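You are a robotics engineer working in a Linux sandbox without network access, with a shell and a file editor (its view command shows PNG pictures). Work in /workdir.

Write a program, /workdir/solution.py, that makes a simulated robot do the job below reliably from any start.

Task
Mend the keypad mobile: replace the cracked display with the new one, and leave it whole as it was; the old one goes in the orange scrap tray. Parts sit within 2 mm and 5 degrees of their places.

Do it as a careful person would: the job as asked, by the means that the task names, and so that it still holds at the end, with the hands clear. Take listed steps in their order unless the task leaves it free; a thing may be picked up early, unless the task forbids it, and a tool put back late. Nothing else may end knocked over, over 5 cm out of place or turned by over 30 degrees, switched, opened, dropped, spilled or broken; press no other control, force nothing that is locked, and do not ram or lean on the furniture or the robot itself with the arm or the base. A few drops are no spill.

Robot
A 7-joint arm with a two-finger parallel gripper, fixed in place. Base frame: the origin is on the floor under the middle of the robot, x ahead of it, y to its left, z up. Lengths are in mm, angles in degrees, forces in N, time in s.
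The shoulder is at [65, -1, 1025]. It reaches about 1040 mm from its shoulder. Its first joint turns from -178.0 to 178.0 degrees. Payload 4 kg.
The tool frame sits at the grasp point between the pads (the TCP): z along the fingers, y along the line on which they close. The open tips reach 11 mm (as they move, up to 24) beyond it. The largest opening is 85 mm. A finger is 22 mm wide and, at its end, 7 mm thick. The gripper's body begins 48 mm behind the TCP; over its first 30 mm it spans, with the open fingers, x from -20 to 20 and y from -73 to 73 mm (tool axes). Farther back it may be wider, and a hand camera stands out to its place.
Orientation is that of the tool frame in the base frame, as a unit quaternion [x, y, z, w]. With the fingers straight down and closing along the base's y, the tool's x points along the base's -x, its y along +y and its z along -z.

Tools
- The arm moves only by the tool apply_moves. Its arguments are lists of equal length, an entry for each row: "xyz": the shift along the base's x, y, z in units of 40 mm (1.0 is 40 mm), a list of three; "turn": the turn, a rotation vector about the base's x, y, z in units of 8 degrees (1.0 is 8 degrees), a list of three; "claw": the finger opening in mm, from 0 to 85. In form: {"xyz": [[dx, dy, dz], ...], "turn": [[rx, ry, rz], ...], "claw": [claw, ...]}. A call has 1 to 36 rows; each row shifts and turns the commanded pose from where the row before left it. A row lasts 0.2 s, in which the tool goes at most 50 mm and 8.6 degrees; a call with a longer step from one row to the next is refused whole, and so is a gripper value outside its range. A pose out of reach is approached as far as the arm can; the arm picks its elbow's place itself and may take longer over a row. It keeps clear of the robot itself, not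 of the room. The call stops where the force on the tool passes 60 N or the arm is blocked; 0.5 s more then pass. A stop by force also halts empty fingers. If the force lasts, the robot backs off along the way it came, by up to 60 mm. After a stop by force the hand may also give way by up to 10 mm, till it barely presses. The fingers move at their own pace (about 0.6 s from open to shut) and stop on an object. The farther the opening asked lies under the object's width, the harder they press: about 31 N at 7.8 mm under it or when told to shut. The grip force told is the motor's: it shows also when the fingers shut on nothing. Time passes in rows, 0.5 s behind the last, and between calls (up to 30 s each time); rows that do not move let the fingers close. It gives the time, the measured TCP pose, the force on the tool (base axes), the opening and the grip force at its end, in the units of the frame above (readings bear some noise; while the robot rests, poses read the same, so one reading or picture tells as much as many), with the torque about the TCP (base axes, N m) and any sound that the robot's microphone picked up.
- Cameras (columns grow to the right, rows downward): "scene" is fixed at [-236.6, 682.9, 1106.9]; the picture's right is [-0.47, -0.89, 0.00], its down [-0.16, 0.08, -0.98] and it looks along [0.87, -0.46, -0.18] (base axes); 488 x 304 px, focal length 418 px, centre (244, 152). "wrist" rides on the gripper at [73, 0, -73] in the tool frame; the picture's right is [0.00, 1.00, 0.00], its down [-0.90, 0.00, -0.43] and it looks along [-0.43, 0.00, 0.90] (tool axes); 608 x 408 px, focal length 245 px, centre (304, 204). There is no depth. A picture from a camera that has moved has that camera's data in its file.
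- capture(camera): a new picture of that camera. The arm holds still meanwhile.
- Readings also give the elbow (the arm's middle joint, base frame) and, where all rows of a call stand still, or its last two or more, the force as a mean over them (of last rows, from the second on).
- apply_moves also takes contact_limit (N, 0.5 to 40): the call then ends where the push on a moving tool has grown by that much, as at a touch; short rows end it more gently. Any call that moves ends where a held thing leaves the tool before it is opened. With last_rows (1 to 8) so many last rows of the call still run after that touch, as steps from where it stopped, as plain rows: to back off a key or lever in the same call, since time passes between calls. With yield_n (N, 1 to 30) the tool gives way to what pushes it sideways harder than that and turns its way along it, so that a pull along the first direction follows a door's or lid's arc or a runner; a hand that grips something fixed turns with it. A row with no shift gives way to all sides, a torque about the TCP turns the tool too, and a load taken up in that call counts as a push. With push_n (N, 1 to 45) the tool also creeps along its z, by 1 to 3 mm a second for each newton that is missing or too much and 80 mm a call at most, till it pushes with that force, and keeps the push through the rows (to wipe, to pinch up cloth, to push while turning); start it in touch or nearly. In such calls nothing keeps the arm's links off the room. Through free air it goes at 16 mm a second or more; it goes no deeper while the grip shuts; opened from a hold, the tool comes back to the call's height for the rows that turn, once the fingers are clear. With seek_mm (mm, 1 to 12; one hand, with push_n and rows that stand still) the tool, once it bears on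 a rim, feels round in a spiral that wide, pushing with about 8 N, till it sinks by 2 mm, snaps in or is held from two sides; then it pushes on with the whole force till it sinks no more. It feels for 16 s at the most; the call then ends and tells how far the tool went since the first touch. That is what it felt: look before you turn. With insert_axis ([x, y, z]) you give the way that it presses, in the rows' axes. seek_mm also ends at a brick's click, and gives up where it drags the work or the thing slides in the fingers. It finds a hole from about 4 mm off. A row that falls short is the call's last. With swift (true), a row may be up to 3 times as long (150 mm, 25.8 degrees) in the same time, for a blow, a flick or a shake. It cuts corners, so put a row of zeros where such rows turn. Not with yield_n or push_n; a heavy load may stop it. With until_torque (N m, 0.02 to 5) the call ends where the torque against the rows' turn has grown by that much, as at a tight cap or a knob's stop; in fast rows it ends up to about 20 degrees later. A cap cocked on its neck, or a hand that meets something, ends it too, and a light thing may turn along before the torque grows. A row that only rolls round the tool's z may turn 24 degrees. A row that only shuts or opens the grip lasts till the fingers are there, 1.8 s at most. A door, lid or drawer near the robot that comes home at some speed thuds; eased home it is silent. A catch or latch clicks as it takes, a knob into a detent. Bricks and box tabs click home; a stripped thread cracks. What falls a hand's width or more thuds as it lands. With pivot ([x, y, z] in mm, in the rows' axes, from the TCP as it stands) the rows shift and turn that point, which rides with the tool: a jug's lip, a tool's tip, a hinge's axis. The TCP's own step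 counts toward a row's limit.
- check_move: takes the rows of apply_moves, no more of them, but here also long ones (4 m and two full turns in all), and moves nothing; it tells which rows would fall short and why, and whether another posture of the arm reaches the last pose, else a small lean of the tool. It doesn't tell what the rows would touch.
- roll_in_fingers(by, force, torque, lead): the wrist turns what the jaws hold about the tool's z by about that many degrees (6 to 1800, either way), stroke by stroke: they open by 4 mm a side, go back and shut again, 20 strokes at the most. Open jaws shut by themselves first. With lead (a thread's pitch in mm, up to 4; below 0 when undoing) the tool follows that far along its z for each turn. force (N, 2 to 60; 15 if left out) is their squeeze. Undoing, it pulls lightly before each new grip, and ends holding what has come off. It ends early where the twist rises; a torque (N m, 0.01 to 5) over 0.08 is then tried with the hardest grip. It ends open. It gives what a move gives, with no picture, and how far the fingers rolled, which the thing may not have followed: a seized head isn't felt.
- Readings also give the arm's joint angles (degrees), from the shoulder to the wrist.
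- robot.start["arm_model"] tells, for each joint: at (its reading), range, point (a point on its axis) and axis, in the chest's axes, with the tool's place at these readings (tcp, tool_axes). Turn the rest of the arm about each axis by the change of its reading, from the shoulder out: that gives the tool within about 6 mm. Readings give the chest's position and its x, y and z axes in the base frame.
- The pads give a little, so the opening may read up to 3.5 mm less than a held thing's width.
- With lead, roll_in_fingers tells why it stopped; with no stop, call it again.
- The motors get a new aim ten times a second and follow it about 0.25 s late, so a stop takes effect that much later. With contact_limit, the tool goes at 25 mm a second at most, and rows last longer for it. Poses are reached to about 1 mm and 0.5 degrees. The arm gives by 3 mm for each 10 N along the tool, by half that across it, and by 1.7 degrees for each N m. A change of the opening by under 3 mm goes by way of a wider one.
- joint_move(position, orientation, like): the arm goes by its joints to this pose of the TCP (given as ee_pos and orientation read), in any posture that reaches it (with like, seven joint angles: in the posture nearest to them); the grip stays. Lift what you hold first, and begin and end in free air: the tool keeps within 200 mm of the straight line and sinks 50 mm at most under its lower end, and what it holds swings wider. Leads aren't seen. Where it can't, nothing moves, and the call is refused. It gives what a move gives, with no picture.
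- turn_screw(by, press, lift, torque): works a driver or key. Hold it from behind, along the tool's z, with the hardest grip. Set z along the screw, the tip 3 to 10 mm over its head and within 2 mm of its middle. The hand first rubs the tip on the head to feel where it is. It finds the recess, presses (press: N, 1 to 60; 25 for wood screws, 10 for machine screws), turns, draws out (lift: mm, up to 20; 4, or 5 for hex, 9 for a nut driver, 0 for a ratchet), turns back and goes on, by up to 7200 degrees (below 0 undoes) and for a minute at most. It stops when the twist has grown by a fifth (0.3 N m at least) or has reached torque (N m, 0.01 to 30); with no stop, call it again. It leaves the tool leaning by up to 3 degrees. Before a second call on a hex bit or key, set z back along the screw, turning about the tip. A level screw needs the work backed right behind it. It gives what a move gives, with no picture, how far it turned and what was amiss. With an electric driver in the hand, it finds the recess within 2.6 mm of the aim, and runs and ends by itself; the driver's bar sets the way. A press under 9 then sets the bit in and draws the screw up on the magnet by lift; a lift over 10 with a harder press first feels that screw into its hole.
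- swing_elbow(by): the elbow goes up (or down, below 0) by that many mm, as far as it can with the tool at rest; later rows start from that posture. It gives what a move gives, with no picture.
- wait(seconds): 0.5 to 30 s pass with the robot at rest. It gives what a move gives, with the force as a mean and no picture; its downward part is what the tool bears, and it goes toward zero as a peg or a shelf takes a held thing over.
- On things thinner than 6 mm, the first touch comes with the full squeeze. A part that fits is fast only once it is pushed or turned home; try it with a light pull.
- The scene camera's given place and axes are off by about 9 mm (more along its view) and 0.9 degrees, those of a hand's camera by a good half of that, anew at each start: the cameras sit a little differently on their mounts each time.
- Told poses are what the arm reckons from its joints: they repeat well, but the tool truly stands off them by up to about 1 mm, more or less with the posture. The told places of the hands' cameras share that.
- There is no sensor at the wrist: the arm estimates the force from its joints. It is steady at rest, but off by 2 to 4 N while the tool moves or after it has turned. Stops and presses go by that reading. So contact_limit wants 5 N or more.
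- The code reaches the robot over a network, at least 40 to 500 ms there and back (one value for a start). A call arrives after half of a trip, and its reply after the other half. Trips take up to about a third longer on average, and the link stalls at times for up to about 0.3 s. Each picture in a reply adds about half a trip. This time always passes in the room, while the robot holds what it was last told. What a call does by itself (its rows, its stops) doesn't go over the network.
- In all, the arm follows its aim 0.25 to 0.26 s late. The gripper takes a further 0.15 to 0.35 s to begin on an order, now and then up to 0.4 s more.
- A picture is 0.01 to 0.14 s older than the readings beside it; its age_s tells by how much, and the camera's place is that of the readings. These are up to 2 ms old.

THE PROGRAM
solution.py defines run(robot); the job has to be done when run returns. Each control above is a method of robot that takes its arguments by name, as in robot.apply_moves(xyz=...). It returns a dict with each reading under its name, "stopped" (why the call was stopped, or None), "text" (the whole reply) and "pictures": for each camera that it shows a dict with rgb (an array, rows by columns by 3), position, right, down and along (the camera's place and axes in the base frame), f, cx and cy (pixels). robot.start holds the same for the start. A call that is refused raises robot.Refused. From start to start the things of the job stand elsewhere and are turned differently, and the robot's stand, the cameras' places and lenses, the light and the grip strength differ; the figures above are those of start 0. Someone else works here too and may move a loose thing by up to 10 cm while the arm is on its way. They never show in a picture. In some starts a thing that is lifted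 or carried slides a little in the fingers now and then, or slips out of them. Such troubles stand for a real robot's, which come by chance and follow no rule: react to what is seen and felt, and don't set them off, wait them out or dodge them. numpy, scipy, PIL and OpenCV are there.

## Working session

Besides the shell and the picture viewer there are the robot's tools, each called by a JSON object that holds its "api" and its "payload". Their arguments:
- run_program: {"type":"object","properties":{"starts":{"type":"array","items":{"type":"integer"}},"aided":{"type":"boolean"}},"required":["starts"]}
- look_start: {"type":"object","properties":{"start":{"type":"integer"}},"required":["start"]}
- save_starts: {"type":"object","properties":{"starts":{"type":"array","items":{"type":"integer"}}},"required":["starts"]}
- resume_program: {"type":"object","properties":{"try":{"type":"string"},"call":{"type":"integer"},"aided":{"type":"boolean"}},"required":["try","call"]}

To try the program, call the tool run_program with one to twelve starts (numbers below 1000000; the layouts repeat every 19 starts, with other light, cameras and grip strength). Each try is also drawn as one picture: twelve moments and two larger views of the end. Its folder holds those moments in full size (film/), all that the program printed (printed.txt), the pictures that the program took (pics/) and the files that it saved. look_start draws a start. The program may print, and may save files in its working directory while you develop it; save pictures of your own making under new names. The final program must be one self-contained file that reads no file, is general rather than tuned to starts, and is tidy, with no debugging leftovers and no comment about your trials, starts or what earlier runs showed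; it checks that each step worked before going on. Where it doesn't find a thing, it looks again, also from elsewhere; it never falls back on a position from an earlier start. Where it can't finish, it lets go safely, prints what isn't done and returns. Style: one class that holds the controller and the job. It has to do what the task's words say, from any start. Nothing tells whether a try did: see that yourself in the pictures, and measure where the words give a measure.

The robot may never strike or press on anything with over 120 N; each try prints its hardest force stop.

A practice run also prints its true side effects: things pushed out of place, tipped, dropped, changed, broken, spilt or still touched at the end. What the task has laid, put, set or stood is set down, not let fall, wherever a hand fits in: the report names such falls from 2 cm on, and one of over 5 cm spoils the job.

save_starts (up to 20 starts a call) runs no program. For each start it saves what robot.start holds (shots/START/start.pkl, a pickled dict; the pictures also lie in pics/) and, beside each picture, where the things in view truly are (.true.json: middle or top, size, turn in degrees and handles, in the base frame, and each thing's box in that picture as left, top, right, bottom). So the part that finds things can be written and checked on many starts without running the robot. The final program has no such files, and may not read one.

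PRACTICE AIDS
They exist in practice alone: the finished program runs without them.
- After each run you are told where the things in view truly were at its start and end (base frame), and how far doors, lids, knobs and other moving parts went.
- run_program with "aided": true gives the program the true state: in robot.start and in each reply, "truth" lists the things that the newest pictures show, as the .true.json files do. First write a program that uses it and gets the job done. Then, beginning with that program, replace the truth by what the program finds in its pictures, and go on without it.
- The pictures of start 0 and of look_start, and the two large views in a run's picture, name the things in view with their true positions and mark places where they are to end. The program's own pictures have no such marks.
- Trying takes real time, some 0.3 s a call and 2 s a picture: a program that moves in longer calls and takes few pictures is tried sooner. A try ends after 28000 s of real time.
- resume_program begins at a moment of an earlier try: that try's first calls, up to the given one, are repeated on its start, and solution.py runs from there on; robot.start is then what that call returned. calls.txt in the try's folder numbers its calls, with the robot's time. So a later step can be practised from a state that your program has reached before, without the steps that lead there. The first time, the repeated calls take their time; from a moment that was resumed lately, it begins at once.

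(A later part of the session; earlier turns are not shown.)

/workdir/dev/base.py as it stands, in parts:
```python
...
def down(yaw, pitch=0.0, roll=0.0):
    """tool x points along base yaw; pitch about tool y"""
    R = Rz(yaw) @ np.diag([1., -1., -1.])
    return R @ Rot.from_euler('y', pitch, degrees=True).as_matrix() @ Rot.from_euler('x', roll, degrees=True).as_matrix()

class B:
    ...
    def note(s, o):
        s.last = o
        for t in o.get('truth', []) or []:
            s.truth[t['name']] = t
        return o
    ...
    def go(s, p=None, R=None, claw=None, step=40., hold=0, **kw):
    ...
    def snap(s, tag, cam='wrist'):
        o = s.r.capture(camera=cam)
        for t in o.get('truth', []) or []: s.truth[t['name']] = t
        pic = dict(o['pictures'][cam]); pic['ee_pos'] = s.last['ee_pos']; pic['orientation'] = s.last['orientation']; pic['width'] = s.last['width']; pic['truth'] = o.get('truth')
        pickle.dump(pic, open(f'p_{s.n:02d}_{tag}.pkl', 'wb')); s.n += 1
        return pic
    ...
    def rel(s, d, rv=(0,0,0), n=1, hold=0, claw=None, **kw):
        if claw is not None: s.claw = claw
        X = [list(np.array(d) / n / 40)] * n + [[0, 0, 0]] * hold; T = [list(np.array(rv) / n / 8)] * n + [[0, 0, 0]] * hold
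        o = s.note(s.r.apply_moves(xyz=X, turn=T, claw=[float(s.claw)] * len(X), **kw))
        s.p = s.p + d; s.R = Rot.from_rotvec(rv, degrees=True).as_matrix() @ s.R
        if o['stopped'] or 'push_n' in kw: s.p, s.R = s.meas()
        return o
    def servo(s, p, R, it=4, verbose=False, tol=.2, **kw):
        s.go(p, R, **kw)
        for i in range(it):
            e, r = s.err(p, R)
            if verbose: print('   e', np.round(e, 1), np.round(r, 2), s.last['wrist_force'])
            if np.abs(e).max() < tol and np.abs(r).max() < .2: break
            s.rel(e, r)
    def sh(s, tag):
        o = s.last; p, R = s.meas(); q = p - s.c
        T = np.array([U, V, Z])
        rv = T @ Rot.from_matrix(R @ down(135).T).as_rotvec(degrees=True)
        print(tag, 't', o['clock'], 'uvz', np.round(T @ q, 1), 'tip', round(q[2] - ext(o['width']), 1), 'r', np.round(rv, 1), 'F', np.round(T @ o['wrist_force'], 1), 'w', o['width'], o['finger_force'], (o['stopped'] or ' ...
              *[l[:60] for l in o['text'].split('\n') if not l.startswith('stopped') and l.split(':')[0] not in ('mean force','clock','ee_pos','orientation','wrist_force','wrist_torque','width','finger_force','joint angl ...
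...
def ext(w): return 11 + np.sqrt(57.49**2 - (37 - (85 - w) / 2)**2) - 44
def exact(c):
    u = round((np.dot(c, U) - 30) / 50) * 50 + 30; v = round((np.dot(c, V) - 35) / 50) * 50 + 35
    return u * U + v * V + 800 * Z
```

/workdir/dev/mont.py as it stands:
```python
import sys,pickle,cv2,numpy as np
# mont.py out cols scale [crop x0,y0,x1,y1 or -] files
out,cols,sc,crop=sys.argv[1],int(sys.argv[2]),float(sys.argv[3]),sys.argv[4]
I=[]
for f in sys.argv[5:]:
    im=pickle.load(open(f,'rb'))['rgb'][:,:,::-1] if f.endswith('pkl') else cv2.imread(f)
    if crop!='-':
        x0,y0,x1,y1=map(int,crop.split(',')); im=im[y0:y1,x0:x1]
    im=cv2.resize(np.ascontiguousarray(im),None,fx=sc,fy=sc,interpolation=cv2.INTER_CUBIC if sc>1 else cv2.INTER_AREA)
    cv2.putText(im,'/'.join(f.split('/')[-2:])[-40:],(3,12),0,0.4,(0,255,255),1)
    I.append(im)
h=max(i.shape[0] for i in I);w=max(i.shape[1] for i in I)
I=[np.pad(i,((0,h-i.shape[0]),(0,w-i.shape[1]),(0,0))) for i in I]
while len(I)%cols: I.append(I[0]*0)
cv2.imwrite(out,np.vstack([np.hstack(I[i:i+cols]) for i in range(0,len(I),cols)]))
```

{"api": "run_program", "payload": {"starts": [4,9,17,2], "aided": true}}

```text
start 4: the program ran to its end; ended at 158 s after 121 calls; force stops 0; side effects: none; picture: runs/008_start4/film.png
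truly, at the start (base frame, mm): new display middle [466.0, 271.0, 815.0], turned -51.0 degrees; keypad phone middle [364.0, 392.0, 821.0], turned -45.0 degrees; black keypad middle [345.0, 412.0, 827.0], turned -45.0 degrees; red front cover middle [364.0, 392.0, 827.0], turned -45.0 degrees; cracked display middle [383.0, 374.0, 826.0], turned -45.0 degrees; scrap top [573.0, 177.0, 804.0], turned -45.0 degrees; keypad phone leaflet middle [476.0, 505.0, 933.0], turned -45.0 degrees
truly, at the end (base frame, mm): new display middle [385.0, 377.0, 826.0], turned -44.0 degrees; keypad phone middle [364.0, 392.0, 821.0], turned -45.0 degrees; black keypad middle [345.0, 412.0, 827.0], turned -45.0 degrees; steel screen frame middle [173.0, 555.0, 801.0], turned -45.0 degrees; red front cover middle [364.0, 392.0, 827.0], turned -45.0 degrees; cracked display middle [572.0, 177.0, 806.0], turned -45.0 degrees; scrap top [573.0, 177.0, 804.0], turned -45.0 degrees; keypad phone leaflet middle [476.0, 505.0, 933.0], turned -45.0 degrees; display rest middle [466.0, 271.0, 806.0], turned -51.0 degrees; orange scrap tray middle [573.0, 177.0, 811.0], turned -45.0 degrees; screen warmer middle [643.0, 629.0, 839.0], turned 135.0 degrees; warmer plug middle [721.0, 339.0, 844.0], turned 135.0 degrees; warmer cord middle [753.0, 441.0, 817.0]

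start 9: the program ran to its end; ended at 150 s after 120 calls; force stops 0; side effects: none; picture: runs/008_start9/film.png
truly, at the start (base frame, mm): new display middle [449.0, 253.0, 815.0], turned -34.0 degrees; keypad phone middle [364.0, 392.0, 821.0], turned -45.0 degrees; black keypad middle [345.0, 412.0, 827.0], turned -45.0 degrees; red front cover middle [364.0, 392.0, 827.0], turned -45.0 degrees; cracked display middle [383.0, 374.0, 826.0], turned -45.0 degrees; scrap top [573.0, 177.0, 804.0], turned -45.0 degrees; keypad phone leaflet middle [476.0, 505.0, 933.0], turned -45.0 degrees
truly, at the end (base frame, mm): new display middle [382.0, 374.0, 826.0], turned -45.0 degrees; keypad phone middle [364.0, 392.0, 821.0], turned -45.0 degrees; black keypad middle [345.0, 412.0, 827.0], turned -45.0 degrees; steel screen frame middle [175.0, 556.0, 801.0], turned -45.0 degrees; red front cover middle [364.0, 392.0, 827.0], turned -45.0 degrees; cracked display middle [572.0, 178.0, 806.0], turned -45.0 degrees; scrap top [573.0, 177.0, 804.0], turned -45.0 degrees; keypad phone leaflet middle [476.0, 505.0, 933.0], turned -45.0 degrees; display rest middle [449.0, 253.0, 806.0], turned -34.0 degrees; orange scrap tray middle [573.0, 177.0, 811.0], turned -45.0 degrees; screen warmer middle [643.0, 629.0, 839.0], turned 135.0 degrees; warmer plug middle [721.0, 339.0, 844.0], turned 135.0 degrees; warmer cord middle [753.0, 441.0, 817.0]

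start 17: the program ran to its end; ended at 205 s after 120 calls; force stops 0; side effects: none; picture: runs/008_start17/film.png
truly, at the start (base frame, mm): new display middle [637.0, 261.0, 815.0], turned -43.0 degrees; keypad phone middle [541.0, 428.0, 821.0], turned -45.0 degrees; black keypad middle [522.0, 447.0, 827.0], turned -45.0 degrees; red front cover middle [541.0, 428.0, 827.0], turned -45.0 degrees; cracked display middle [559.0, 409.0, 826.0], turned -45.0 degrees; scrap top [750.0, 212.0, 804.0], turned -45.0 degrees
truly, at the end (base frame, mm): new display middle [560.0, 409.0, 826.0], turned -45.0 degrees; keypad phone middle [541.0, 428.0, 821.0], turned -45.0 degrees; black keypad middle [522.0, 447.0, 827.0], turned -45.0 degrees; steel screen frame middle [352.0, 592.0, 801.0], turned -45.0 degrees; red front cover middle [541.0, 428.0, 827.0], turned -45.0 degrees; cracked display middle [749.0, 213.0, 806.0], turned -45.0 degrees; scrap top [750.0, 212.0, 804.0], turned -45.0 degrees; keypad phone leaflet middle [653.0, 540.0, 933.0], turned -45.0 degrees; display rest middle [637.0, 261.0, 806.0], turned -43.0 degrees; orange scrap tray middle [750.0, 212.0, 811.0], turned -45.0 degrees; screen warmer middle [820.0, 665.0, 839.0], turned 135.0 degrees; warmer plug middle [898.0, 375.0, 844.0], turned 135.0 degrees; warmer cord middle [930.0, 476.0, 817.0]

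start 2: the program crashed; ended at 92 s after 59 calls; force stops 0; side effects: kp cracked is still touched; picture: runs/008_start2/film.png
truly, at the start (base frame, mm): new display middle [663.0, 361.0, 815.0], turned -40.0 degrees; keypad phone middle [541.0, 499.0, 821.0], turned -45.0 degrees; black keypad middle [522.0, 518.0, 827.0], turned -45.0 degrees; red front cover middle [541.0, 499.0, 827.0], turned -45.0 degrees; cracked display middle [559.0, 480.0, 826.0], turned -45.0 degrees; scrap top [750.0, 283.0, 804.0], turned -45.0 degrees
truly, at the end (base frame, mm): new display middle [663.0, 361.0, 815.0], turned -40.0 degrees; keypad phone middle [541.0, 499.0, 821.0], turned -45.0 degrees; black keypad middle [522.0, 518.0, 827.0], turned -45.0 degrees; steel screen frame middle [350.0, 661.0, 801.0], turned -45.0 degrees; red front cover middle [421.0, 591.0, 803.0], turned -45.0 degrees; cracked display middle [706.0, 326.0, 823.0], turned -45.0 degrees; scrap top [750.0, 283.0, 804.0], turned -45.0 degrees; display rest middle [663.0, 361.0, 806.0], turned -40.0 degrees; orange scrap tray middle [750.0, 283.0, 811.0], turned -45.0 degrees; keypad phone leaflet middle [626.0, 631.0, 933.0], turned -45.0 degrees; glass cleaner middle [1047.0, 354.0, 935.0], turned -25.0 degrees; glass cleaner trigger middle [1013.0, 369.0, 1025.0], turned to -0.0 degrees (shut 0.0, open 20.0); screen warmer middle [820.0, 735.0, 839.0], turned 135.0 degrees
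truly, parts that move: glass cleaner trigger turns from 0 (shut) to 20 (open) degrees: -0 at the start, -0 to -0 on the way, -0 at the end
1. ] w 46.9 44.9  heard: pop
   TRUE red front cover [-0.3  0.4 42. ] -45.0 0 [839.0, 845.0]
touch t 37.6 uvz [-150.   -19.6   23.1] tip 1.5 r [0.1 0.  0.1] F [-0.4 -0.7  2.2] w 46.9 44.9 stopped in row 9: the force on the tool 
   TRUE red front cover [-150.2  -19.4    3. ] -45.0 0 [800.0, 806.0]
feel t 49.4 uvz [25.6 -0.4 46.4] tip 24.2 r [ 0.1  0.  -0.4] F [1.2 0.8 1.2] w 42.9 0.9 stopped in row 10: the force on the tool
grip t 52.1 uvz [25.9 -0.3 47.6] tip 24.6 r [ 0.3 -0.  -0.3] F [ 1.6  1.7 -0.2] w 36.7 44.8 
pull t 54.3 uvz [25.4 -0.2 52.1] tip 29.1 r [ 0.3 -0.  -0.4] F [ 1.1  0.4 -1.6] w 36.7 44.9  heard: pop
   TRUE steel screen frame [25.9 -0.3 41. ] -45.0 0 [839.0, 842.0]
touch t 66.3 uvz [-250.5  -19.5   23.1] tip 0.1 r [0.  0.  0.1] F [-0.8 -0.4 -1.2] w 36.7 44.8 stopped in row 12: the force on the tool
   TRUE steel screen frame [-249.9  -20.1    1. ] -45.0 0 [800.0, 803.0]
feel t 79.1 uvz [26.3  0.7 46.7] tip 24.1 r [-0.1  0.1 -0.3] F [-0.6 -1.7  1.4] w 40.5 0.0 stopped in row 10: the force on the tool
grip t 82.2 uvz [26.3  0.5 48.8] tip 25.5 r [-0.1  0.1 -0.3] F [-1.  -2.5  3.1] w 34.1 44.1 
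pull t 84.4 uvz [26.1 -0.2 52.9] tip 29.6 r [-0.1  0.1 -0.3] F [-0.8 -1.4 -0.1] w 34.1 43.1 
   TRUE cracked display [25.9 -0.3 40. ] -45.0 0 [838.0, 841.0]
Traceback (most recent call last):
  File "solution.py", line 118, in run
    pick('cracked display', d, 34, 24.5, feel=True, under=8); put('cracked display', c + 299 * U - 5 * V, 34, 5)
                                                              ~~~^^^^^^^^^^^^^^^^^^^^^^^^^^^^^^^^^^^^^^^^^^^^^^^
  File "solution.py", line 104, in put
    b.servo(at + (tip + 6 + ext(w)) * Z, R, step=8, it=1, tol=.4)
    ~~~~~~~^^^^^^^^^^^^^^^^^^^^^^^^^^^^^^^^^^^^^^^^^^^^^^^^^^^^^^
  File "solution.py", line 67, in servo
    s.rel(e, r)
    ~~~~~^^^^^^
  File "solution.py", line 57, in rel
    o = s.note(s.r.apply_moves(xyz=X, turn=T, claw=[float(s.claw)] * len(X), **kw))
               ~~~~~~~~~~~~~~~^^^^^^^^^^^^^^^^^^^^^^^^^^^^^^^^^^^^^^^^^^^^^^^^^^^^
Refused: row 1 steps farther than a row can; nothing moved
```

```bash
cd /workdir; for d in $(ls -d runs/* | tail -4); do echo $d; grep -E "heard|left|wiggle|feel|reach" $d/printed.txt | cut -c1-170; grep TRUE $d/printed.txt | sed -n '8p;10p'; done
```

```text
runs/008_start17
pull t 25.1 uvz [-0.   0.3 52. ] tip 30.4 r [ 0.  -0.1  0.1] F [0.4 0.1 0.9] w 46.8 36.8  heard: pop
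feel t 48.8 uvz [25.6  0.  46. ] tip 23.8 r [0.1 0.  0.1] F [-0.1  0.1  1. ] w 42.9 1.0 stopped in row 10: the force on the tool
pull t 54.0 uvz [25.7  0.1 52.1] tip 29.1 r [ 0.1 -0.1  0.1] F [ 0.8  0.  -1.7] w 36.9 36.5  heard: pop
feel t 80.2 uvz [26.   0.3 46.4] tip 23.8 r [-0.1 -0.   0.1] F [0.8 1.6 1.1] w 39.9 0.1 stopped in row 10: the force on the tool
feel t 143.5 uvz [-250.4  -19.6   21.9] tip -0.2 r [0.1 0.1 0.3] F [-0.1 -0.3  1.9] w 43.5 0.4 stopped in row 10: the force on the tool
wiggle t 167.6 uvz [25.5  0.2 49.6] tip 26.1 r [ 0.1 -0.2 -0. ] F [-0.8 -0.8  7.8] w 32.4 0.3 
wiggle t 171.0 uvz [25.7  0.3 49.7] tip 26.2 r [ 0.1 -0.2 -0. ] F [-0.6 -1.   6.7] w 32.4 0.1 
touch t 197.6 uvz [-0.2 -0.2 47.4] tip 25.8 r [0.2 0.1 0.4] F [ 0.4 -3.  -0.4] w 46.8 29.6 stopped in row 11: the force on the tool heard: snap
   TRUE new display [26.1 -0.5 26. ] -45.0 0 [824.0, 827.0]
   TRUE steel screen frame [-249.7  -17.5    1. ] -45.0 0 [800.0, 803.0]
runs/008_start2
pull t 27.6 uvz [-0.  -0.  52.4] tip 30.8 r [ 0.3 -0.   0.1] F [1.7 1.1 1. ] w 46.9 44.9  heard: pop
feel t 49.4 uvz [25.6 -0.4 46.4] tip 24.2 r [ 0.1  0.  -0.4] F [1.2 0.8 1.2] w 42.9 0.9 stopped in row 10: the force on the tool
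pull t 54.3 uvz [25.4 -0.2 52.1] tip 29.1 r [ 0.3 -0.  -0.4] F [ 1.1  0.4 -1.6] w 36.7 44.9  heard: pop
feel t 79.1 uvz [26.3  0.7 46.7] tip 24.1 r [-0.1  0.1 -0.3] F [-0.6 -1.7  1.4] w 40.5 0.0 stopped in row 10: the force on the tool
    pick('cracked display', d, 34, 24.5, feel=True, under=8); put('cracked display', c + 299 * U - 5 * V, 34, 5)
runs/008_start4
pull t 19.1 uvz [-0.2  0.1 52.6] tip 31.0 r [ 0.  -0.1 -0. ] F [-0.4  0.7 -1.1] w 46.8 41.7  heard: pop
feel t 37.8 uvz [25.9  0.7 45.9] tip 23.7 r [-0.2 -0.1 -0.2] F [0.2 0.6 0.3] w 42.8 0.8 stopped in row 10: the force on the tool
pull t 42.0 uvz [25.8  1.  52.1] tip 29.1 r [-0.1 -0.  -0.2] F [0.8 1.3 0.6] w 36.9 41.7  heard: pop
feel t 62.4 uvz [25.9  0.4 46.5] tip 23.9 r [-0.1 -0.  -0. ] F [ 0.4 -1.1  1.4] w 40.0 0.2 stopped in row 10: the force on the tool
feel t 109.2 uvz [-250.3  -20.3   22. ] tip -0.1 r [-0.   0.1 -0. ] F [ 0.6 -0.7  0.1] w 43.7 0.4 stopped in row 9: the force on the tool 
grip t 111.4 uvz [-250.8  -19.7   26. ] tip 2.4 r [-0.   0.1 -0. ] F [ 0.6  0.2 -1.8] w 31.6 0.5 stopped in row 1: the held thing left th
wiggle t 127.8 uvz [26.2  1.8 50.9] tip 27.4 r [ 0.7  0.1 -0. ] F [ 0.4 -0.1  8. ] w 31.9 1.3 
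wiggle t 130.8 uvz [26.3  1.6 50.9] tip 27.4 r [ 0.7  0.1 -0. ] F [0.7 0.6 9. ] w 31.9 1.5 
touch t 151.4 uvz [-0.4 -0.1 47.4] tip 25.8 r [ 0.3 -0.  -0. ] F [-0.4 -0.4  0.4] w 46.8 37.6 stopped in row 10: the force on the tool heard: snap
   TRUE new display [25.7  1.  26. ] -45.0 2 [824.0, 829.0]
   TRUE steel screen frame [-250.1  -20.2    1. ] -45.0 0 [800.0, 803.0]
runs/008_start9
pull t 18.6 uvz [-0.4  0.1 51.5] tip 29.9 r [ 0.1  0.  -0. ] F [ 0.2  0.8 -1.9] w 46.8 32.2  heard: pop
feel t 36.1 uvz [25.6  0.2 46.4] tip 24.2 r [ 0.1  0.  -0. ] F [ 0.4  0.7 -0.1] w 42.9 0.2 stopped in row 9: the force on the tool 
pull t 40.1 uvz [25.9  0.6 52.5] tip 29.5 r [ 0.1  0.  -0. ] F [-0.3 -0.1 -0.9] w 36.7 31.5  heard: pop
feel t 58.1 uvz [26.1 -0.7 47. ] tip 24.4 r [ 0.  0. -0.] F [ 0.4 -0.5  0.9] w 40.2 0.0 stopped in row 7: the force on the tool 
feel t 101.7 uvz [-250.2  -19.9   22.5] tip 0.3 r [0.  0.  0.1] F [ 0.9 -0.8  0.7] w 43.3 0.1 stopped in row 8: the force on the tool 
wiggle t 120.3 uvz [26.2  0.6 49.9] tip 26.5 r [ 0.3 -0.  -0. ] F [ 0.2 -1.8  8.4] w 32.8 1.3 
wiggle t 123.3 uvz [26.2  0.5 50. ] tip 26.5 r [ 0.3 -0.  -0. ] F [ 0.7 -1.3  9.2] w 32.4 0.5 
touch t 144.4 uvz [ 0.2  0.4 46.3] tip 24.7 r [-0.1 -0.3 -0. ] F [ 0.6  1.1 -0.6] w 46.8 31.4 stopped in row 11: the force on the tool heard: snap
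   TRUE new display [25.7 -0.4 26. ] -45.0 0 [824.0, 827.0]
   TRUE steel screen frame [-249.4  -18.1    1. ] -45.0 0 [800.0, 803.0]
```

```bash
cd /workdir; for s in 17 9 4; do echo $s; grep -B7 -A3 -E "^feel.*-250" runs/008_start$s/printed.txt | cut -c1-150 | sed -n '1,3p;5,6p;8,10p'; done;  python3 dev/mont.py v/a.png 6 1.3 184,114,424,354 runs/008_start{4,9,17}/p_{06,13,19,21,22,23}*.pkl; python3 -c "
import pickle
for f in ['runs/008_start2/p_16_carry.pkl']:
    p=pickle.load(open(f,'rb'));print(p['ee_pos'])"
```

```text
17
grip t 112.1 uvz [185.4 -50.4  35.4] tip 12.1 r [-0.  -0.3  2.3] F [ 0.6 -0.4 -0.4] w 33.9 11.6 
pull t 114.4 uvz [185.8 -49.8  40.3] tip 17.0 r [-0.  -0.3  2.3] F [ 0.6 -0.8 -0.2] w 33.9 12.6 
   TRUE new display [187.3 -50.   41. ] -43.0 1 [839.0, 843.0]
press t 127.2 uvz [25.7 -0.6 47.9] tip 24.6 r [ 0.2  0.2 -0. ] F [ 0.6 -2.6  5.2] w 33.9 12.4 
press t 128.7 uvz [25.8 -0.7 47.8] tip 24.5 r [ 0.3  0.2 -0. ] F [ 0.7 -4.2  7.8] w 33.9 12.3 
feel t 143.5 uvz [-250.4  -19.6   21.9] tip -0.2 r [0.1 0.1 0.3] F [-0.1 -0.3  1.9] w 43.5 0.4 stopped in row 10: the force on the tool
grip t 146.4 uvz [-250.6  -18.7   25.5] tip 2.0 r [0.4 0.2 0.3] F [ 0.8 -0.4  3.4] w 32.4 0.2 
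pull t 148.8 uvz [-250.2  -19.8   28.2] tip 4.7 r [0.2 0.2 0.4] F [0.5 0.2 0.3] w 32.4 0.1 
9
grip t 79.8 uvz [158.8 -39.1  35.8] tip 12.5 r [ 0.4  0.  10.7] F [-0.4  0.1 -0.5] w 33.9 15.3 
pull t 81.8 uvz [159.  -39.5  40.9] tip 17.6 r [ 0.4  0.  10.7] F [-0.1 -0.2 -1.4] w 33.9 15.2 
   TRUE new display [158.6 -38.6  40. ] -34.0 1 [838.0, 842.0]
press t 90.0 uvz [25.8  0.8 48.5] tip 25.2 r [-0.1 -0.   0.1] F [ 0.  -1.4  4.3] w 33.9 15.1 
press t 91.2 uvz [25.8  0.8 48.3] tip 25.0 r [-0.3  0.   0.1] F [ 0.1 -2.5  9.4] w 33.9 15.3 
feel t 101.7 uvz [-250.2  -19.9   22.5] tip 0.3 r [0.  0.  0.1] F [ 0.9 -0.8  0.7] w 43.3 0.1 stopped in row 8: the force on the tool 
grip t 104.5 uvz [-250.5  -18.5   26.5] tip 3.0 r [ 0.3 -0.1  0.1] F [ 1.4 -0.8  3.4] w 32.4 0.7 
pull t 106.4 uvz [-249.9  -20.2   28.3] tip 4.8 r [-0.1  0.2  0.1] F [-0.  -0.4 -0.4] w 32.4 0.0 
4
grip t 85.7 uvz [157.7 -13.6  36.5] tip 13.2 r [ 0.  -0.1 -5.8] F [ 0.3  0.6 -2.1] w 34.1 14.3 
pull t 87.7 uvz [157.8 -13.4  41.3] tip 18.0 r [ 0.  -0.1 -5.8] F [ 0.1  0.7 -2.3] w 34.1 14.9 
   TRUE new display [157.9 -13.9  40. ] -51.0 1 [838.0, 842.0]
press t 97.0 uvz [25.5  1.1 48.2] tip 24.9 r [ 0.  -0.1 -0.2] F [0.8 2.2 3.5] w 34.1 14.4 
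press t 98.2 uvz [25.6  1.2 48.1] tip 24.8 r [ 0.1 -0.1 -0.2] F [1.  0.6 8.6] w 34.1 14.9 
feel t 109.2 uvz [-250.3  -20.3   22. ] tip -0.1 r [-0.   0.1 -0. ] F [ 0.6 -0.7  0.1] w 43.7 0.4 stopped in row 9: the force on the tool 
grip t 111.4 uvz [-250.8  -19.7   26. ] tip 2.4 r [-0.   0.1 -0. ] F [ 0.6  0.2 -1.8] w 31.6 0.5 stopped in row 1: the held thing left th
pull t 113.4 uvz [-250.9  -19.4   31.3] tip 7.7 r [-0.   0.1 -0. ] F [ 0.1 -0.2 -3.2] w 31.6 0.0 
[705.7, 324.8, 861.1]
```

View /workdir/v/a.png

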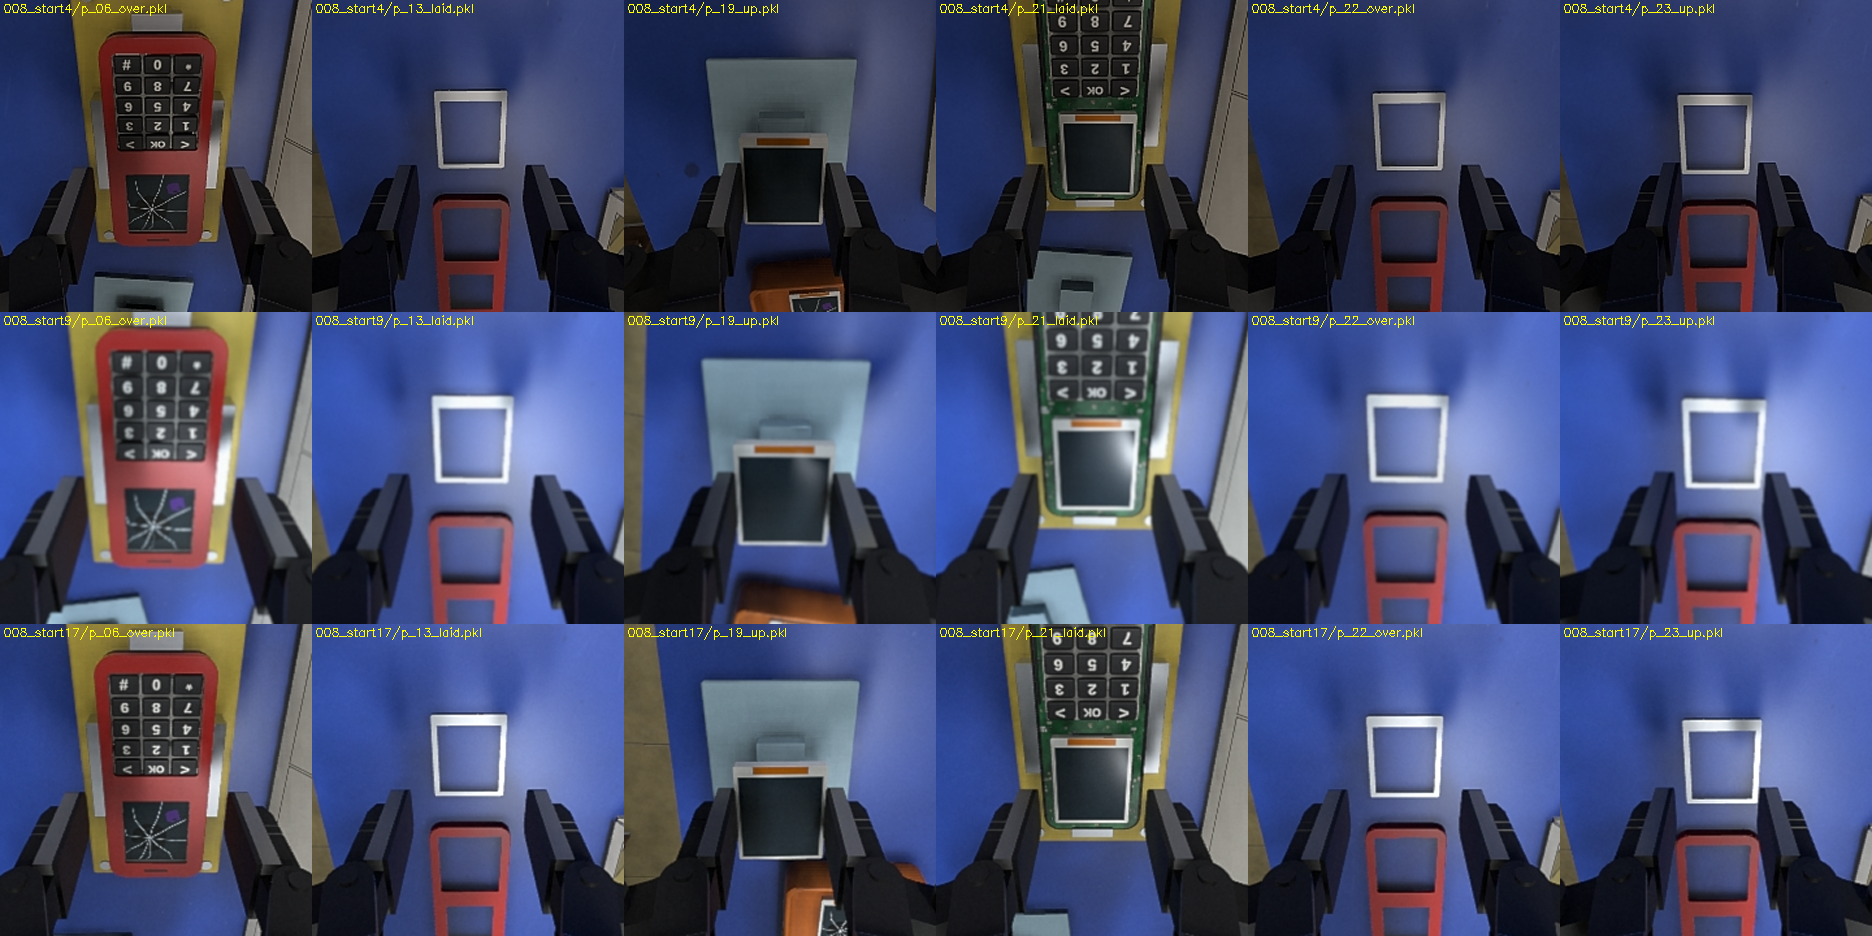

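```bash
cd /workdir; awk '$2>93 && $2<103' runs/008_start9/calls.txt; cat > dev/e5.py <<'EOF'
def run(robot):
    b = B(robot)
    c = b.c = exact([364, 392, 821]); R = down(135)
    def rows(cl):
        b.claw = cl[-1]
        b.note(robot.apply_moves(xyz=[[0,0,0]]*len(cl), turn=[[0,0,0]]*len(cl), claw=[float(x) for x in cl]))
    at = c - 250 * U - 20 * V
    for h, cl in [(0.3, [39, 32, 32]), (0.8, [32, 32]), (0.8, [38.5, 35, 35]), (0.3, [38, 34, 34]), (0.3, [42, 41, 40, 39, 38, 37, 36, 35, 34, 33]), (0.8, [25, 25]), (0.3, [25, 25]), (0.2, [32, 32]), (1.3, [32, 32])]:
        print('--', h, cl)
        b.go(at + 32 * Z, R, claw=44)
        b.servo(at + (h + ext(37)) * Z, R, step=5, it=2, tol=.3); b.sh('at')
        rows(cl); b.sh('grip')
        b.rel(0 * Z, claw=44, hold=1)
        b.go(at + 32 * Z, R)
        b.snap('x')
        t = b.truth['steel screen frame']; at = np.array(t['centre']); at[2] = 800; R = down(180 + t['yaw']); print(t['centre'], t['yaw'])
    print(' ' * 2500)
EOF
cat dev/base.py dev/e5.py > solution.py
```

```text
79 94.3 s apply_moves
80 94.3 s capture
81 96.3 s apply_moves
82 96.4 s capture
83 98.8 s apply_moves
84 99.5 s apply_moves
85 101.7 s apply_moves
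86 102.4 s apply_moves
```

{"api": "resume_program", "payload": {"try": "008_start9", "call": 81, "aided": true}}

```text
start 9: the program ran to its end; ended at 163 s after 72 calls; force stops 0; side effects: none; picture: runs/009_start9/film.png
truly, at the start (base frame, mm): new display middle [449.0, 253.0, 815.0], turned -34.0 degrees; keypad phone middle [364.0, 392.0, 821.0], turned -45.0 degrees; black keypad middle [345.0, 412.0, 827.0], turned -45.0 degrees; red front cover middle [364.0, 392.0, 827.0], turned -45.0 degrees; cracked display middle [383.0, 374.0, 826.0], turned -45.0 degrees; scrap top [573.0, 177.0, 804.0], turned -45.0 degrees; keypad phone leaflet middle [476.0, 505.0, 933.0], turned -45.0 degrees
truly, at the end (base frame, mm): new display middle [382.0, 374.0, 826.0], turned -45.0 degrees; keypad phone middle [364.0, 392.0, 821.0], turned -45.0 degrees; black keypad middle [345.0, 412.0, 827.0], turned -45.0 degrees; steel screen frame middle [172.0, 555.0, 801.0], turned -45.0 degrees; red front cover middle [244.0, 484.0, 803.0], turned -45.0 degrees; cracked display middle [572.0, 178.0, 806.0], turned -45.0 degrees; scrap top [573.0, 177.0, 804.0], turned -45.0 degrees; scrap phone middle [194.0, 852.0, 804.0], turned -134.0 degrees; scrap screen middle [192.0, 855.0, 820.0], turned -136.0 degrees; scrap phone middle [192.0, 855.0, 812.0], turned -138.0 degrees; keypad phone leaflet middle [476.0, 505.0, 933.0], turned -45.0 degrees; display rest middle [449.0, 253.0, 806.0], turned -34.0 degrees
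```

```bash
cd /workdir; d=$(ls -d runs/* | tail -1); cat $d/printed.txt | cut -c1-150 | head -38
```

```text
-- 0.3 [39, 32, 32]
at t 99.7 uvz [-250.7  -20.2   23.3] tip 1.1 r [0.  0.  0.1] F [-0.1  1.   0.5] w 43.3 0.1 
grip t 101.9 uvz [-250.7  -20.1   23.7] tip 0.7 r [ 0.1  0.  -0. ] F [-0.3  0.6  0. ] w 36.7 19.2 
[173.0, 555.0, 801.0] -45.0
-- 0.8 [32, 32]
at t 107.1 uvz [-249.1  -20.9   23.1] tip 1.0 r [-0.4 -0.   0.1] F [-0.4 -0.4 -0.5] w 44.1 0.1 
grip t 108.6 uvz [-249.9  -19.9   23.6] tip 0.6 r [-0.4 -0.   0.1] F [-0.1 -0.3  0.1] w 36.7 21.0 
[173.0, 555.0, 801.0] -45.0
-- 0.8 [38.5, 35, 35]
at t 114.0 uvz [-250.3  -19.2   24.2] tip 2.1 r [0.5 0.1 0.1] F [ 0.6 -1.2  0. ] w 44.1 0.0 
grip t 115.6 uvz [-250.7  -19.2   25.7] tip 2.5 r [0.4 0.2 0.1] F [-1.1 -1.3  2. ] w 35.1 0.5 
[174.0, 555.0, 801.0] -45.0
-- 0.3 [38, 34, 34]
at t 120.9 uvz [-248.8  -19.9   23. ] tip 1.0 r [-0.2  0.2  0.1] F [-0.2 -0.4 -0.6] w 44.5 0.1 
grip t 122.5 uvz [-249.1  -19.9   23.5] tip 0.5 r [-0.   0.1  0.1] F [ 0.4 -0.4  1.8] w 36.7 11.3 
[173.0, 555.0, 801.0] -45.0
-- 0.3 [42, 41, 40, 39, 38, 37, 36, 35, 34, 33]
at t 127.9 uvz [-250.3  -20.2   24. ] tip 2.0 r [-0.   0.1  0.1] F [ 0.1 -0.3  0.5] w 44.5 0.1 
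grip t 131.3 uvz [-250.8  -19.4   26.3] tip 2.9 r [-0.3  0.  -0. ] F [-0.4  0.7  4.2] w 33.5 0.7 
[172.0, 554.0, 801.0] -45.0
-- 0.8 [25, 25]
at t 137.1 uvz [-249.5  -22.    23.6] tip 1.6 r [ 0.4 -0.1 -0. ] F [ 0.6 -0.1 -0.4] w 44.5 0.1 
grip t 138.6 uvz [-250.3  -21.    27.1] tip 3.0 r [ 0.5  0.1 -0. ] F [-1.1 -0.1  4.4] w 24.6 0.1 
[173.0, 555.0, 801.0] -45.0
-- 0.3 [25, 25]
at t 144.4 uvz [-250.5  -20.7   23.3] tip 1.4 r [0.5 0.1 0.1] F [-0.6 -0.1  0. ] w 44.9 0.0 
grip t 145.7 uvz [-250.5  -20.5   23.7] tip 0.7 r [ 0.5  0.1 -0. ] F [0.  0.7 0.1] w 37.1 32.0 
[172.0, 555.0, 801.0] -45.0
-- 0.2 [32, 32]
at t 151.1 uvz [-251.2  -20.7   23.4] tip 1.4 r [ 0.5  0.1 -0. ] F [-0.2 -0.5  0.1] w 44.5 0.0 
grip t 153.1 uvz [-251.4  -20.5   23.9] tip 0.9 r [ 0.4  0.  -0. ] F [-0.1  0.6  1.9] w 37.1 19.2 
[172.0, 555.0, 801.0] -45.0
-- 1.3 [32, 32]
at t 158.7 uvz [-251.1  -21.1   24.3] tip 2.3 r [ 0.5  0.1 -0. ] F [ 0.5 -0.8  0.5] w 44.5 0.1 
grip t 160.7 uvz [-251.5  -21.4   26.8] tip 3.2 r [ 0.6  0.1 -0. ] F [-0.  -1.   4.5] w 30.8 0.1 
[172.0, 555.0, 801.0] -45.0
                                                                                                                                                      
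```

```bash
cd /workdir; awk '$2>98 && $2<110' runs/008_start17/calls.txt | tr '\n' ';'; cat > dev/e6.py <<'EOF'
def run(robot):
    b = B(robot)
    c = b.c = exact([541, 428, 821]); R = down(135)
    def rows(cl):
        b.claw = cl[-1]
        b.note(robot.apply_moves(xyz=[[0,0,0]]*len(cl), turn=[[0,0,0]]*len(cl), claw=[float(x) for x in cl]))
    b.go([b.p[0], b.p[1], 868], R)
    b.go(c + 70 * U + 62 * Z, R, claw=85)
    b.go(c + 70 * U + 40 * Z, R); b.snap('seat')
    b.go(c + 26 * U + 28 * Z, R); b.snap('seat')
    b.go(c + 26 * U + 60 * Z, R)
    b.go(c + 26 * U + 48 * Z, down(210)); b.snap('seat')
    b.go(c + 26 * U + 60 * Z, R)
    at = c - 250 * U - 20 * V
    b.go(at + 60 * Z, R)
    for h, cl in [(-0.7, [32, 32]), (-0.7, [25, 25]), (-1.5, [32, 32]), (-1.5, [25, 25]), (-1.5, [34, 34]), (-2.5, [32, 32]), (-2.5, [25, 25])]:
        print('--', h, cl)
        b.go(at + 28 * Z, R, claw=44); b.sh('above')
        b.go(at + (h + ext(37)) * Z, R, step=2); b.sh('at')
        rows(cl); b.sh('grip')
        b.go(at + 33 * Z, R, step=3, hold=8); b.sh('lift'); b.snap('x'); print(b.truth['steel screen frame'])
        b.go(at + 22.5 * Z, R, step=3); b.sh('down')
        b.rel(0 * Z, claw=44, hold=1)
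    print(' ' * 2500)
EOF
cat dev/base.py dev/e6.py > solution.py
```

```text
59 98.2 s apply_moves;60 100.0 s apply_moves;61 102.2 s apply_moves;62 102.6 s capture;63 105.7 s apply_moves;64 106.2 s capture;65 109.4 s apply_moves;
```

{"api": "resume_program", "payload": {"try": "008_start17", "call": 64, "aided": true}}

```text
start 17: the program ran to its end; ended at 210 s after 60 calls; force stops 0; side effects: none; picture: runs/010_start17/film.png
truly, at the start (base frame, mm): new display middle [637.0, 261.0, 815.0], turned -43.0 degrees; keypad phone middle [541.0, 428.0, 821.0], turned -45.0 degrees; black keypad middle [522.0, 447.0, 827.0], turned -45.0 degrees; red front cover middle [541.0, 428.0, 827.0], turned -45.0 degrees; cracked display middle [559.0, 409.0, 826.0], turned -45.0 degrees; scrap top [750.0, 212.0, 804.0], turned -45.0 degrees
truly, at the end (base frame, mm): new display middle [637.0, 261.0, 815.0], turned -43.0 degrees; keypad phone middle [541.0, 428.0, 821.0], turned -45.0 degrees; black keypad middle [522.0, 447.0, 827.0], turned -45.0 degrees; steel screen frame middle [351.0, 591.0, 801.0], turned -44.0 degrees; red front cover middle [421.0, 520.0, 803.0], turned -45.0 degrees; cracked display middle [749.0, 213.0, 806.0], turned -45.0 degrees; scrap top [750.0, 212.0, 804.0], turned -45.0 degrees; scrap phone middle [371.0, 887.0, 804.0], turned -134.0 degrees; scrap screen middle [368.0, 890.0, 820.0], turned -136.0 degrees; scrap phone middle [368.0, 890.0, 812.0], turned -138.0 degrees; keypad phone leaflet middle [653.0, 540.0, 933.0], turned -45.0 degrees; display rest middle [637.0, 261.0, 806.0], turned -43.0 degrees
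```

```bash
cd /workdir; d=$(ls -d runs/* | tail -1); cat $d/printed.txt | grep -v -E "^above|name" | cut -c1-150 | head -38; python3 dev/mont.py v/a.png 3 3.6 224,150,384,350 $d/p_0[012]*.pkl
```

```text
-- -0.7 [32, 32]
at t 127.6 uvz [-251.   -20.1   22.1] tip 0.0 r [-0.3  0.1  0.1] F [ 0.6 -1.3 -0.5] w 44.1 0.1 
grip t 129.3 uvz [-251.2  -20.    22.9] tip -0.1 r [-0.2  0.2  0.1] F [ 0.1 -1.   1.3] w 36.9 15.8 
lift t 132.7 uvz [-250.5  -19.8   32.7] tip 9.7 r [-0.3  0.1  0.1] F [ 0.4 -0.8 -0.4] w 36.9 15.6 
down t 135.0 uvz [-250.8  -19.7   23.1] tip 0.1 r [-0.2  0.2  0.1] F [-0.4 -0.7  1.3] w 36.9 15.2 
-- -0.7 [25, 25]
at t 139.3 uvz [-250.8  -19.8   22. ] tip -0.0 r [-0.1  0.1  0.1] F [ 0.3 -0.8  0.9] w 44.4 0.1 
grip t 141.1 uvz [-250.9  -19.5   23. ] tip -0.0 r [-0.   0.1  0.1] F [0.2 0.2 3. ] w 36.9 36.6 
lift t 144.5 uvz [-251.3  -20.2   33. ] tip 10.0 r [-0.1  0.1  0.1] F [0.4 0.2 0.1] w 36.9 36.9 
down t 146.9 uvz [-251.3  -19.9   23. ] tip -0.0 r [-0.1  0.1  0.1] F [-0.4 -1.3  0.1] w 36.9 36.0 
-- -1.5 [32, 32]
at t 151.6 uvz [-251.   -19.5   21.8] tip -0.3 r [-0.1  0.1  0.1] F [-0.5 -1.2  1.7] w 44.1 0.0 
grip t 153.3 uvz [-251.   -19.6   22.8] tip -0.2 r [-0.   0.1  0.1] F [ 0.1 -0.8  3. ] w 36.9 16.1 
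lift t 156.6 uvz [-251.1  -19.9   33.1] tip 10.1 r [-0.1  0.1  0.1] F [-1.2 -1.6 -1.1] w 36.9 16.1 
down t 159.1 uvz [-251.1  -19.9   22.8] tip -0.2 r [-0.3  0.1  0.1] F [-0.2 -0.5 -0.1] w 36.9 16.0 
-- -1.5 [25, 25]
at t 163.8 uvz [-251.3  -20.1   22. ] tip -0.0 r [-0.3  0.1  0.1] F [ 0.1 -0.2 -0.1] w 44.4 0.0 
grip t 165.5 uvz [-250.7  -20.    23.2] tip 0.2 r [-0.   0.1  0.1] F [ 1.1 -0.2  1.7] w 36.9 36.7 
lift t 168.8 uvz [-250.9  -20.    34. ] tip 11.0 r [-0.1  0.1  0.1] F [-0.3 -0.1 -0.3] w 36.9 36.2 
down t 171.3 uvz [-251.3  -19.9   22.9] tip -0.1 r [-0.3  0.1  0.1] F [ 0.8 -0.4  0.2] w 36.9 37.1 
-- -1.5 [34, 34]
at t 175.8 uvz [-251.1  -20.2   22.1] tip 0.0 r [-0.3  0.1  0.1] F [ 0.6 -1.2  0.5] w 44.1 0.0 
grip t 177.6 uvz [-251.5  -19.9   23.1] tip 0.1 r [-0.2  0.2  0.1] F [ 0.  -1.3  1.2] w 36.9 9.9 
lift t 180.9 uvz [-250.8  -19.9   33.9] tip 10.9 r [-0.3  0.1  0.1] F [ 0.5 -0.6 -1.2] w 36.9 9.2 
down t 183.2 uvz [-250.9  -19.8   23.7] tip 0.7 r [-0.3  0.1  0.1] F [ 0.3 -0.7 -0.2] w 36.9 9.1 
-- -2.5 [32, 32]
at t 187.7 uvz [-250.7  -20.    21.8] tip -0.2 r [-0.3  0.1  0.1] F [ 0.1 -1.3  1.5] w 44.4 0.4 
grip t 189.4 uvz [-251.2  -19.5   22.8] tip -0.2 r [-0.2  0.2  0.1] F [ 0.8 -0.1  2.1] w 36.9 18.0 
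lift t 193.0 uvz [-250.5  -19.8   33.9] tip 10.9 r [-0.2  0.2  0.1] F [ 0.4 -0.8 -1. ] w 36.9 18.0 
down t 195.3 uvz [-250.9  -20.2   23.3] tip 0.3 r [-0.2  0.2  0.1] F [ 0.3 -0.   0.2] w 36.9 18.2 
-- -2.5 [25, 25]
at t 200.0 uvz [-250.6  -20.    21.7] tip -0.3 r [-0.   0.1  0.1] F [ 0.  -1.4  1.7] w 44.4 0.5 
grip t 201.8 uvz [-251.1  -19.    26.4] tip 2.4 r [0.1 0.  0.2] F [-0.8 -1.3  6.4] w 25.2 0.1 
lift t 205.3 uvz [-250.6  -20.2   34. ] tip 10.0 r [-0.   0.1  0.1] F [ 0.6 -1.6  0.1] w 25.2 0.1 
down t 207.7 uvz [-250.8  -19.6   26.3] tip 2.3 r [-0.   0.1  0.1] F [ 1.3 -2.1  6. ] w 25.2 0.1 
                                                                                                                                                      
```

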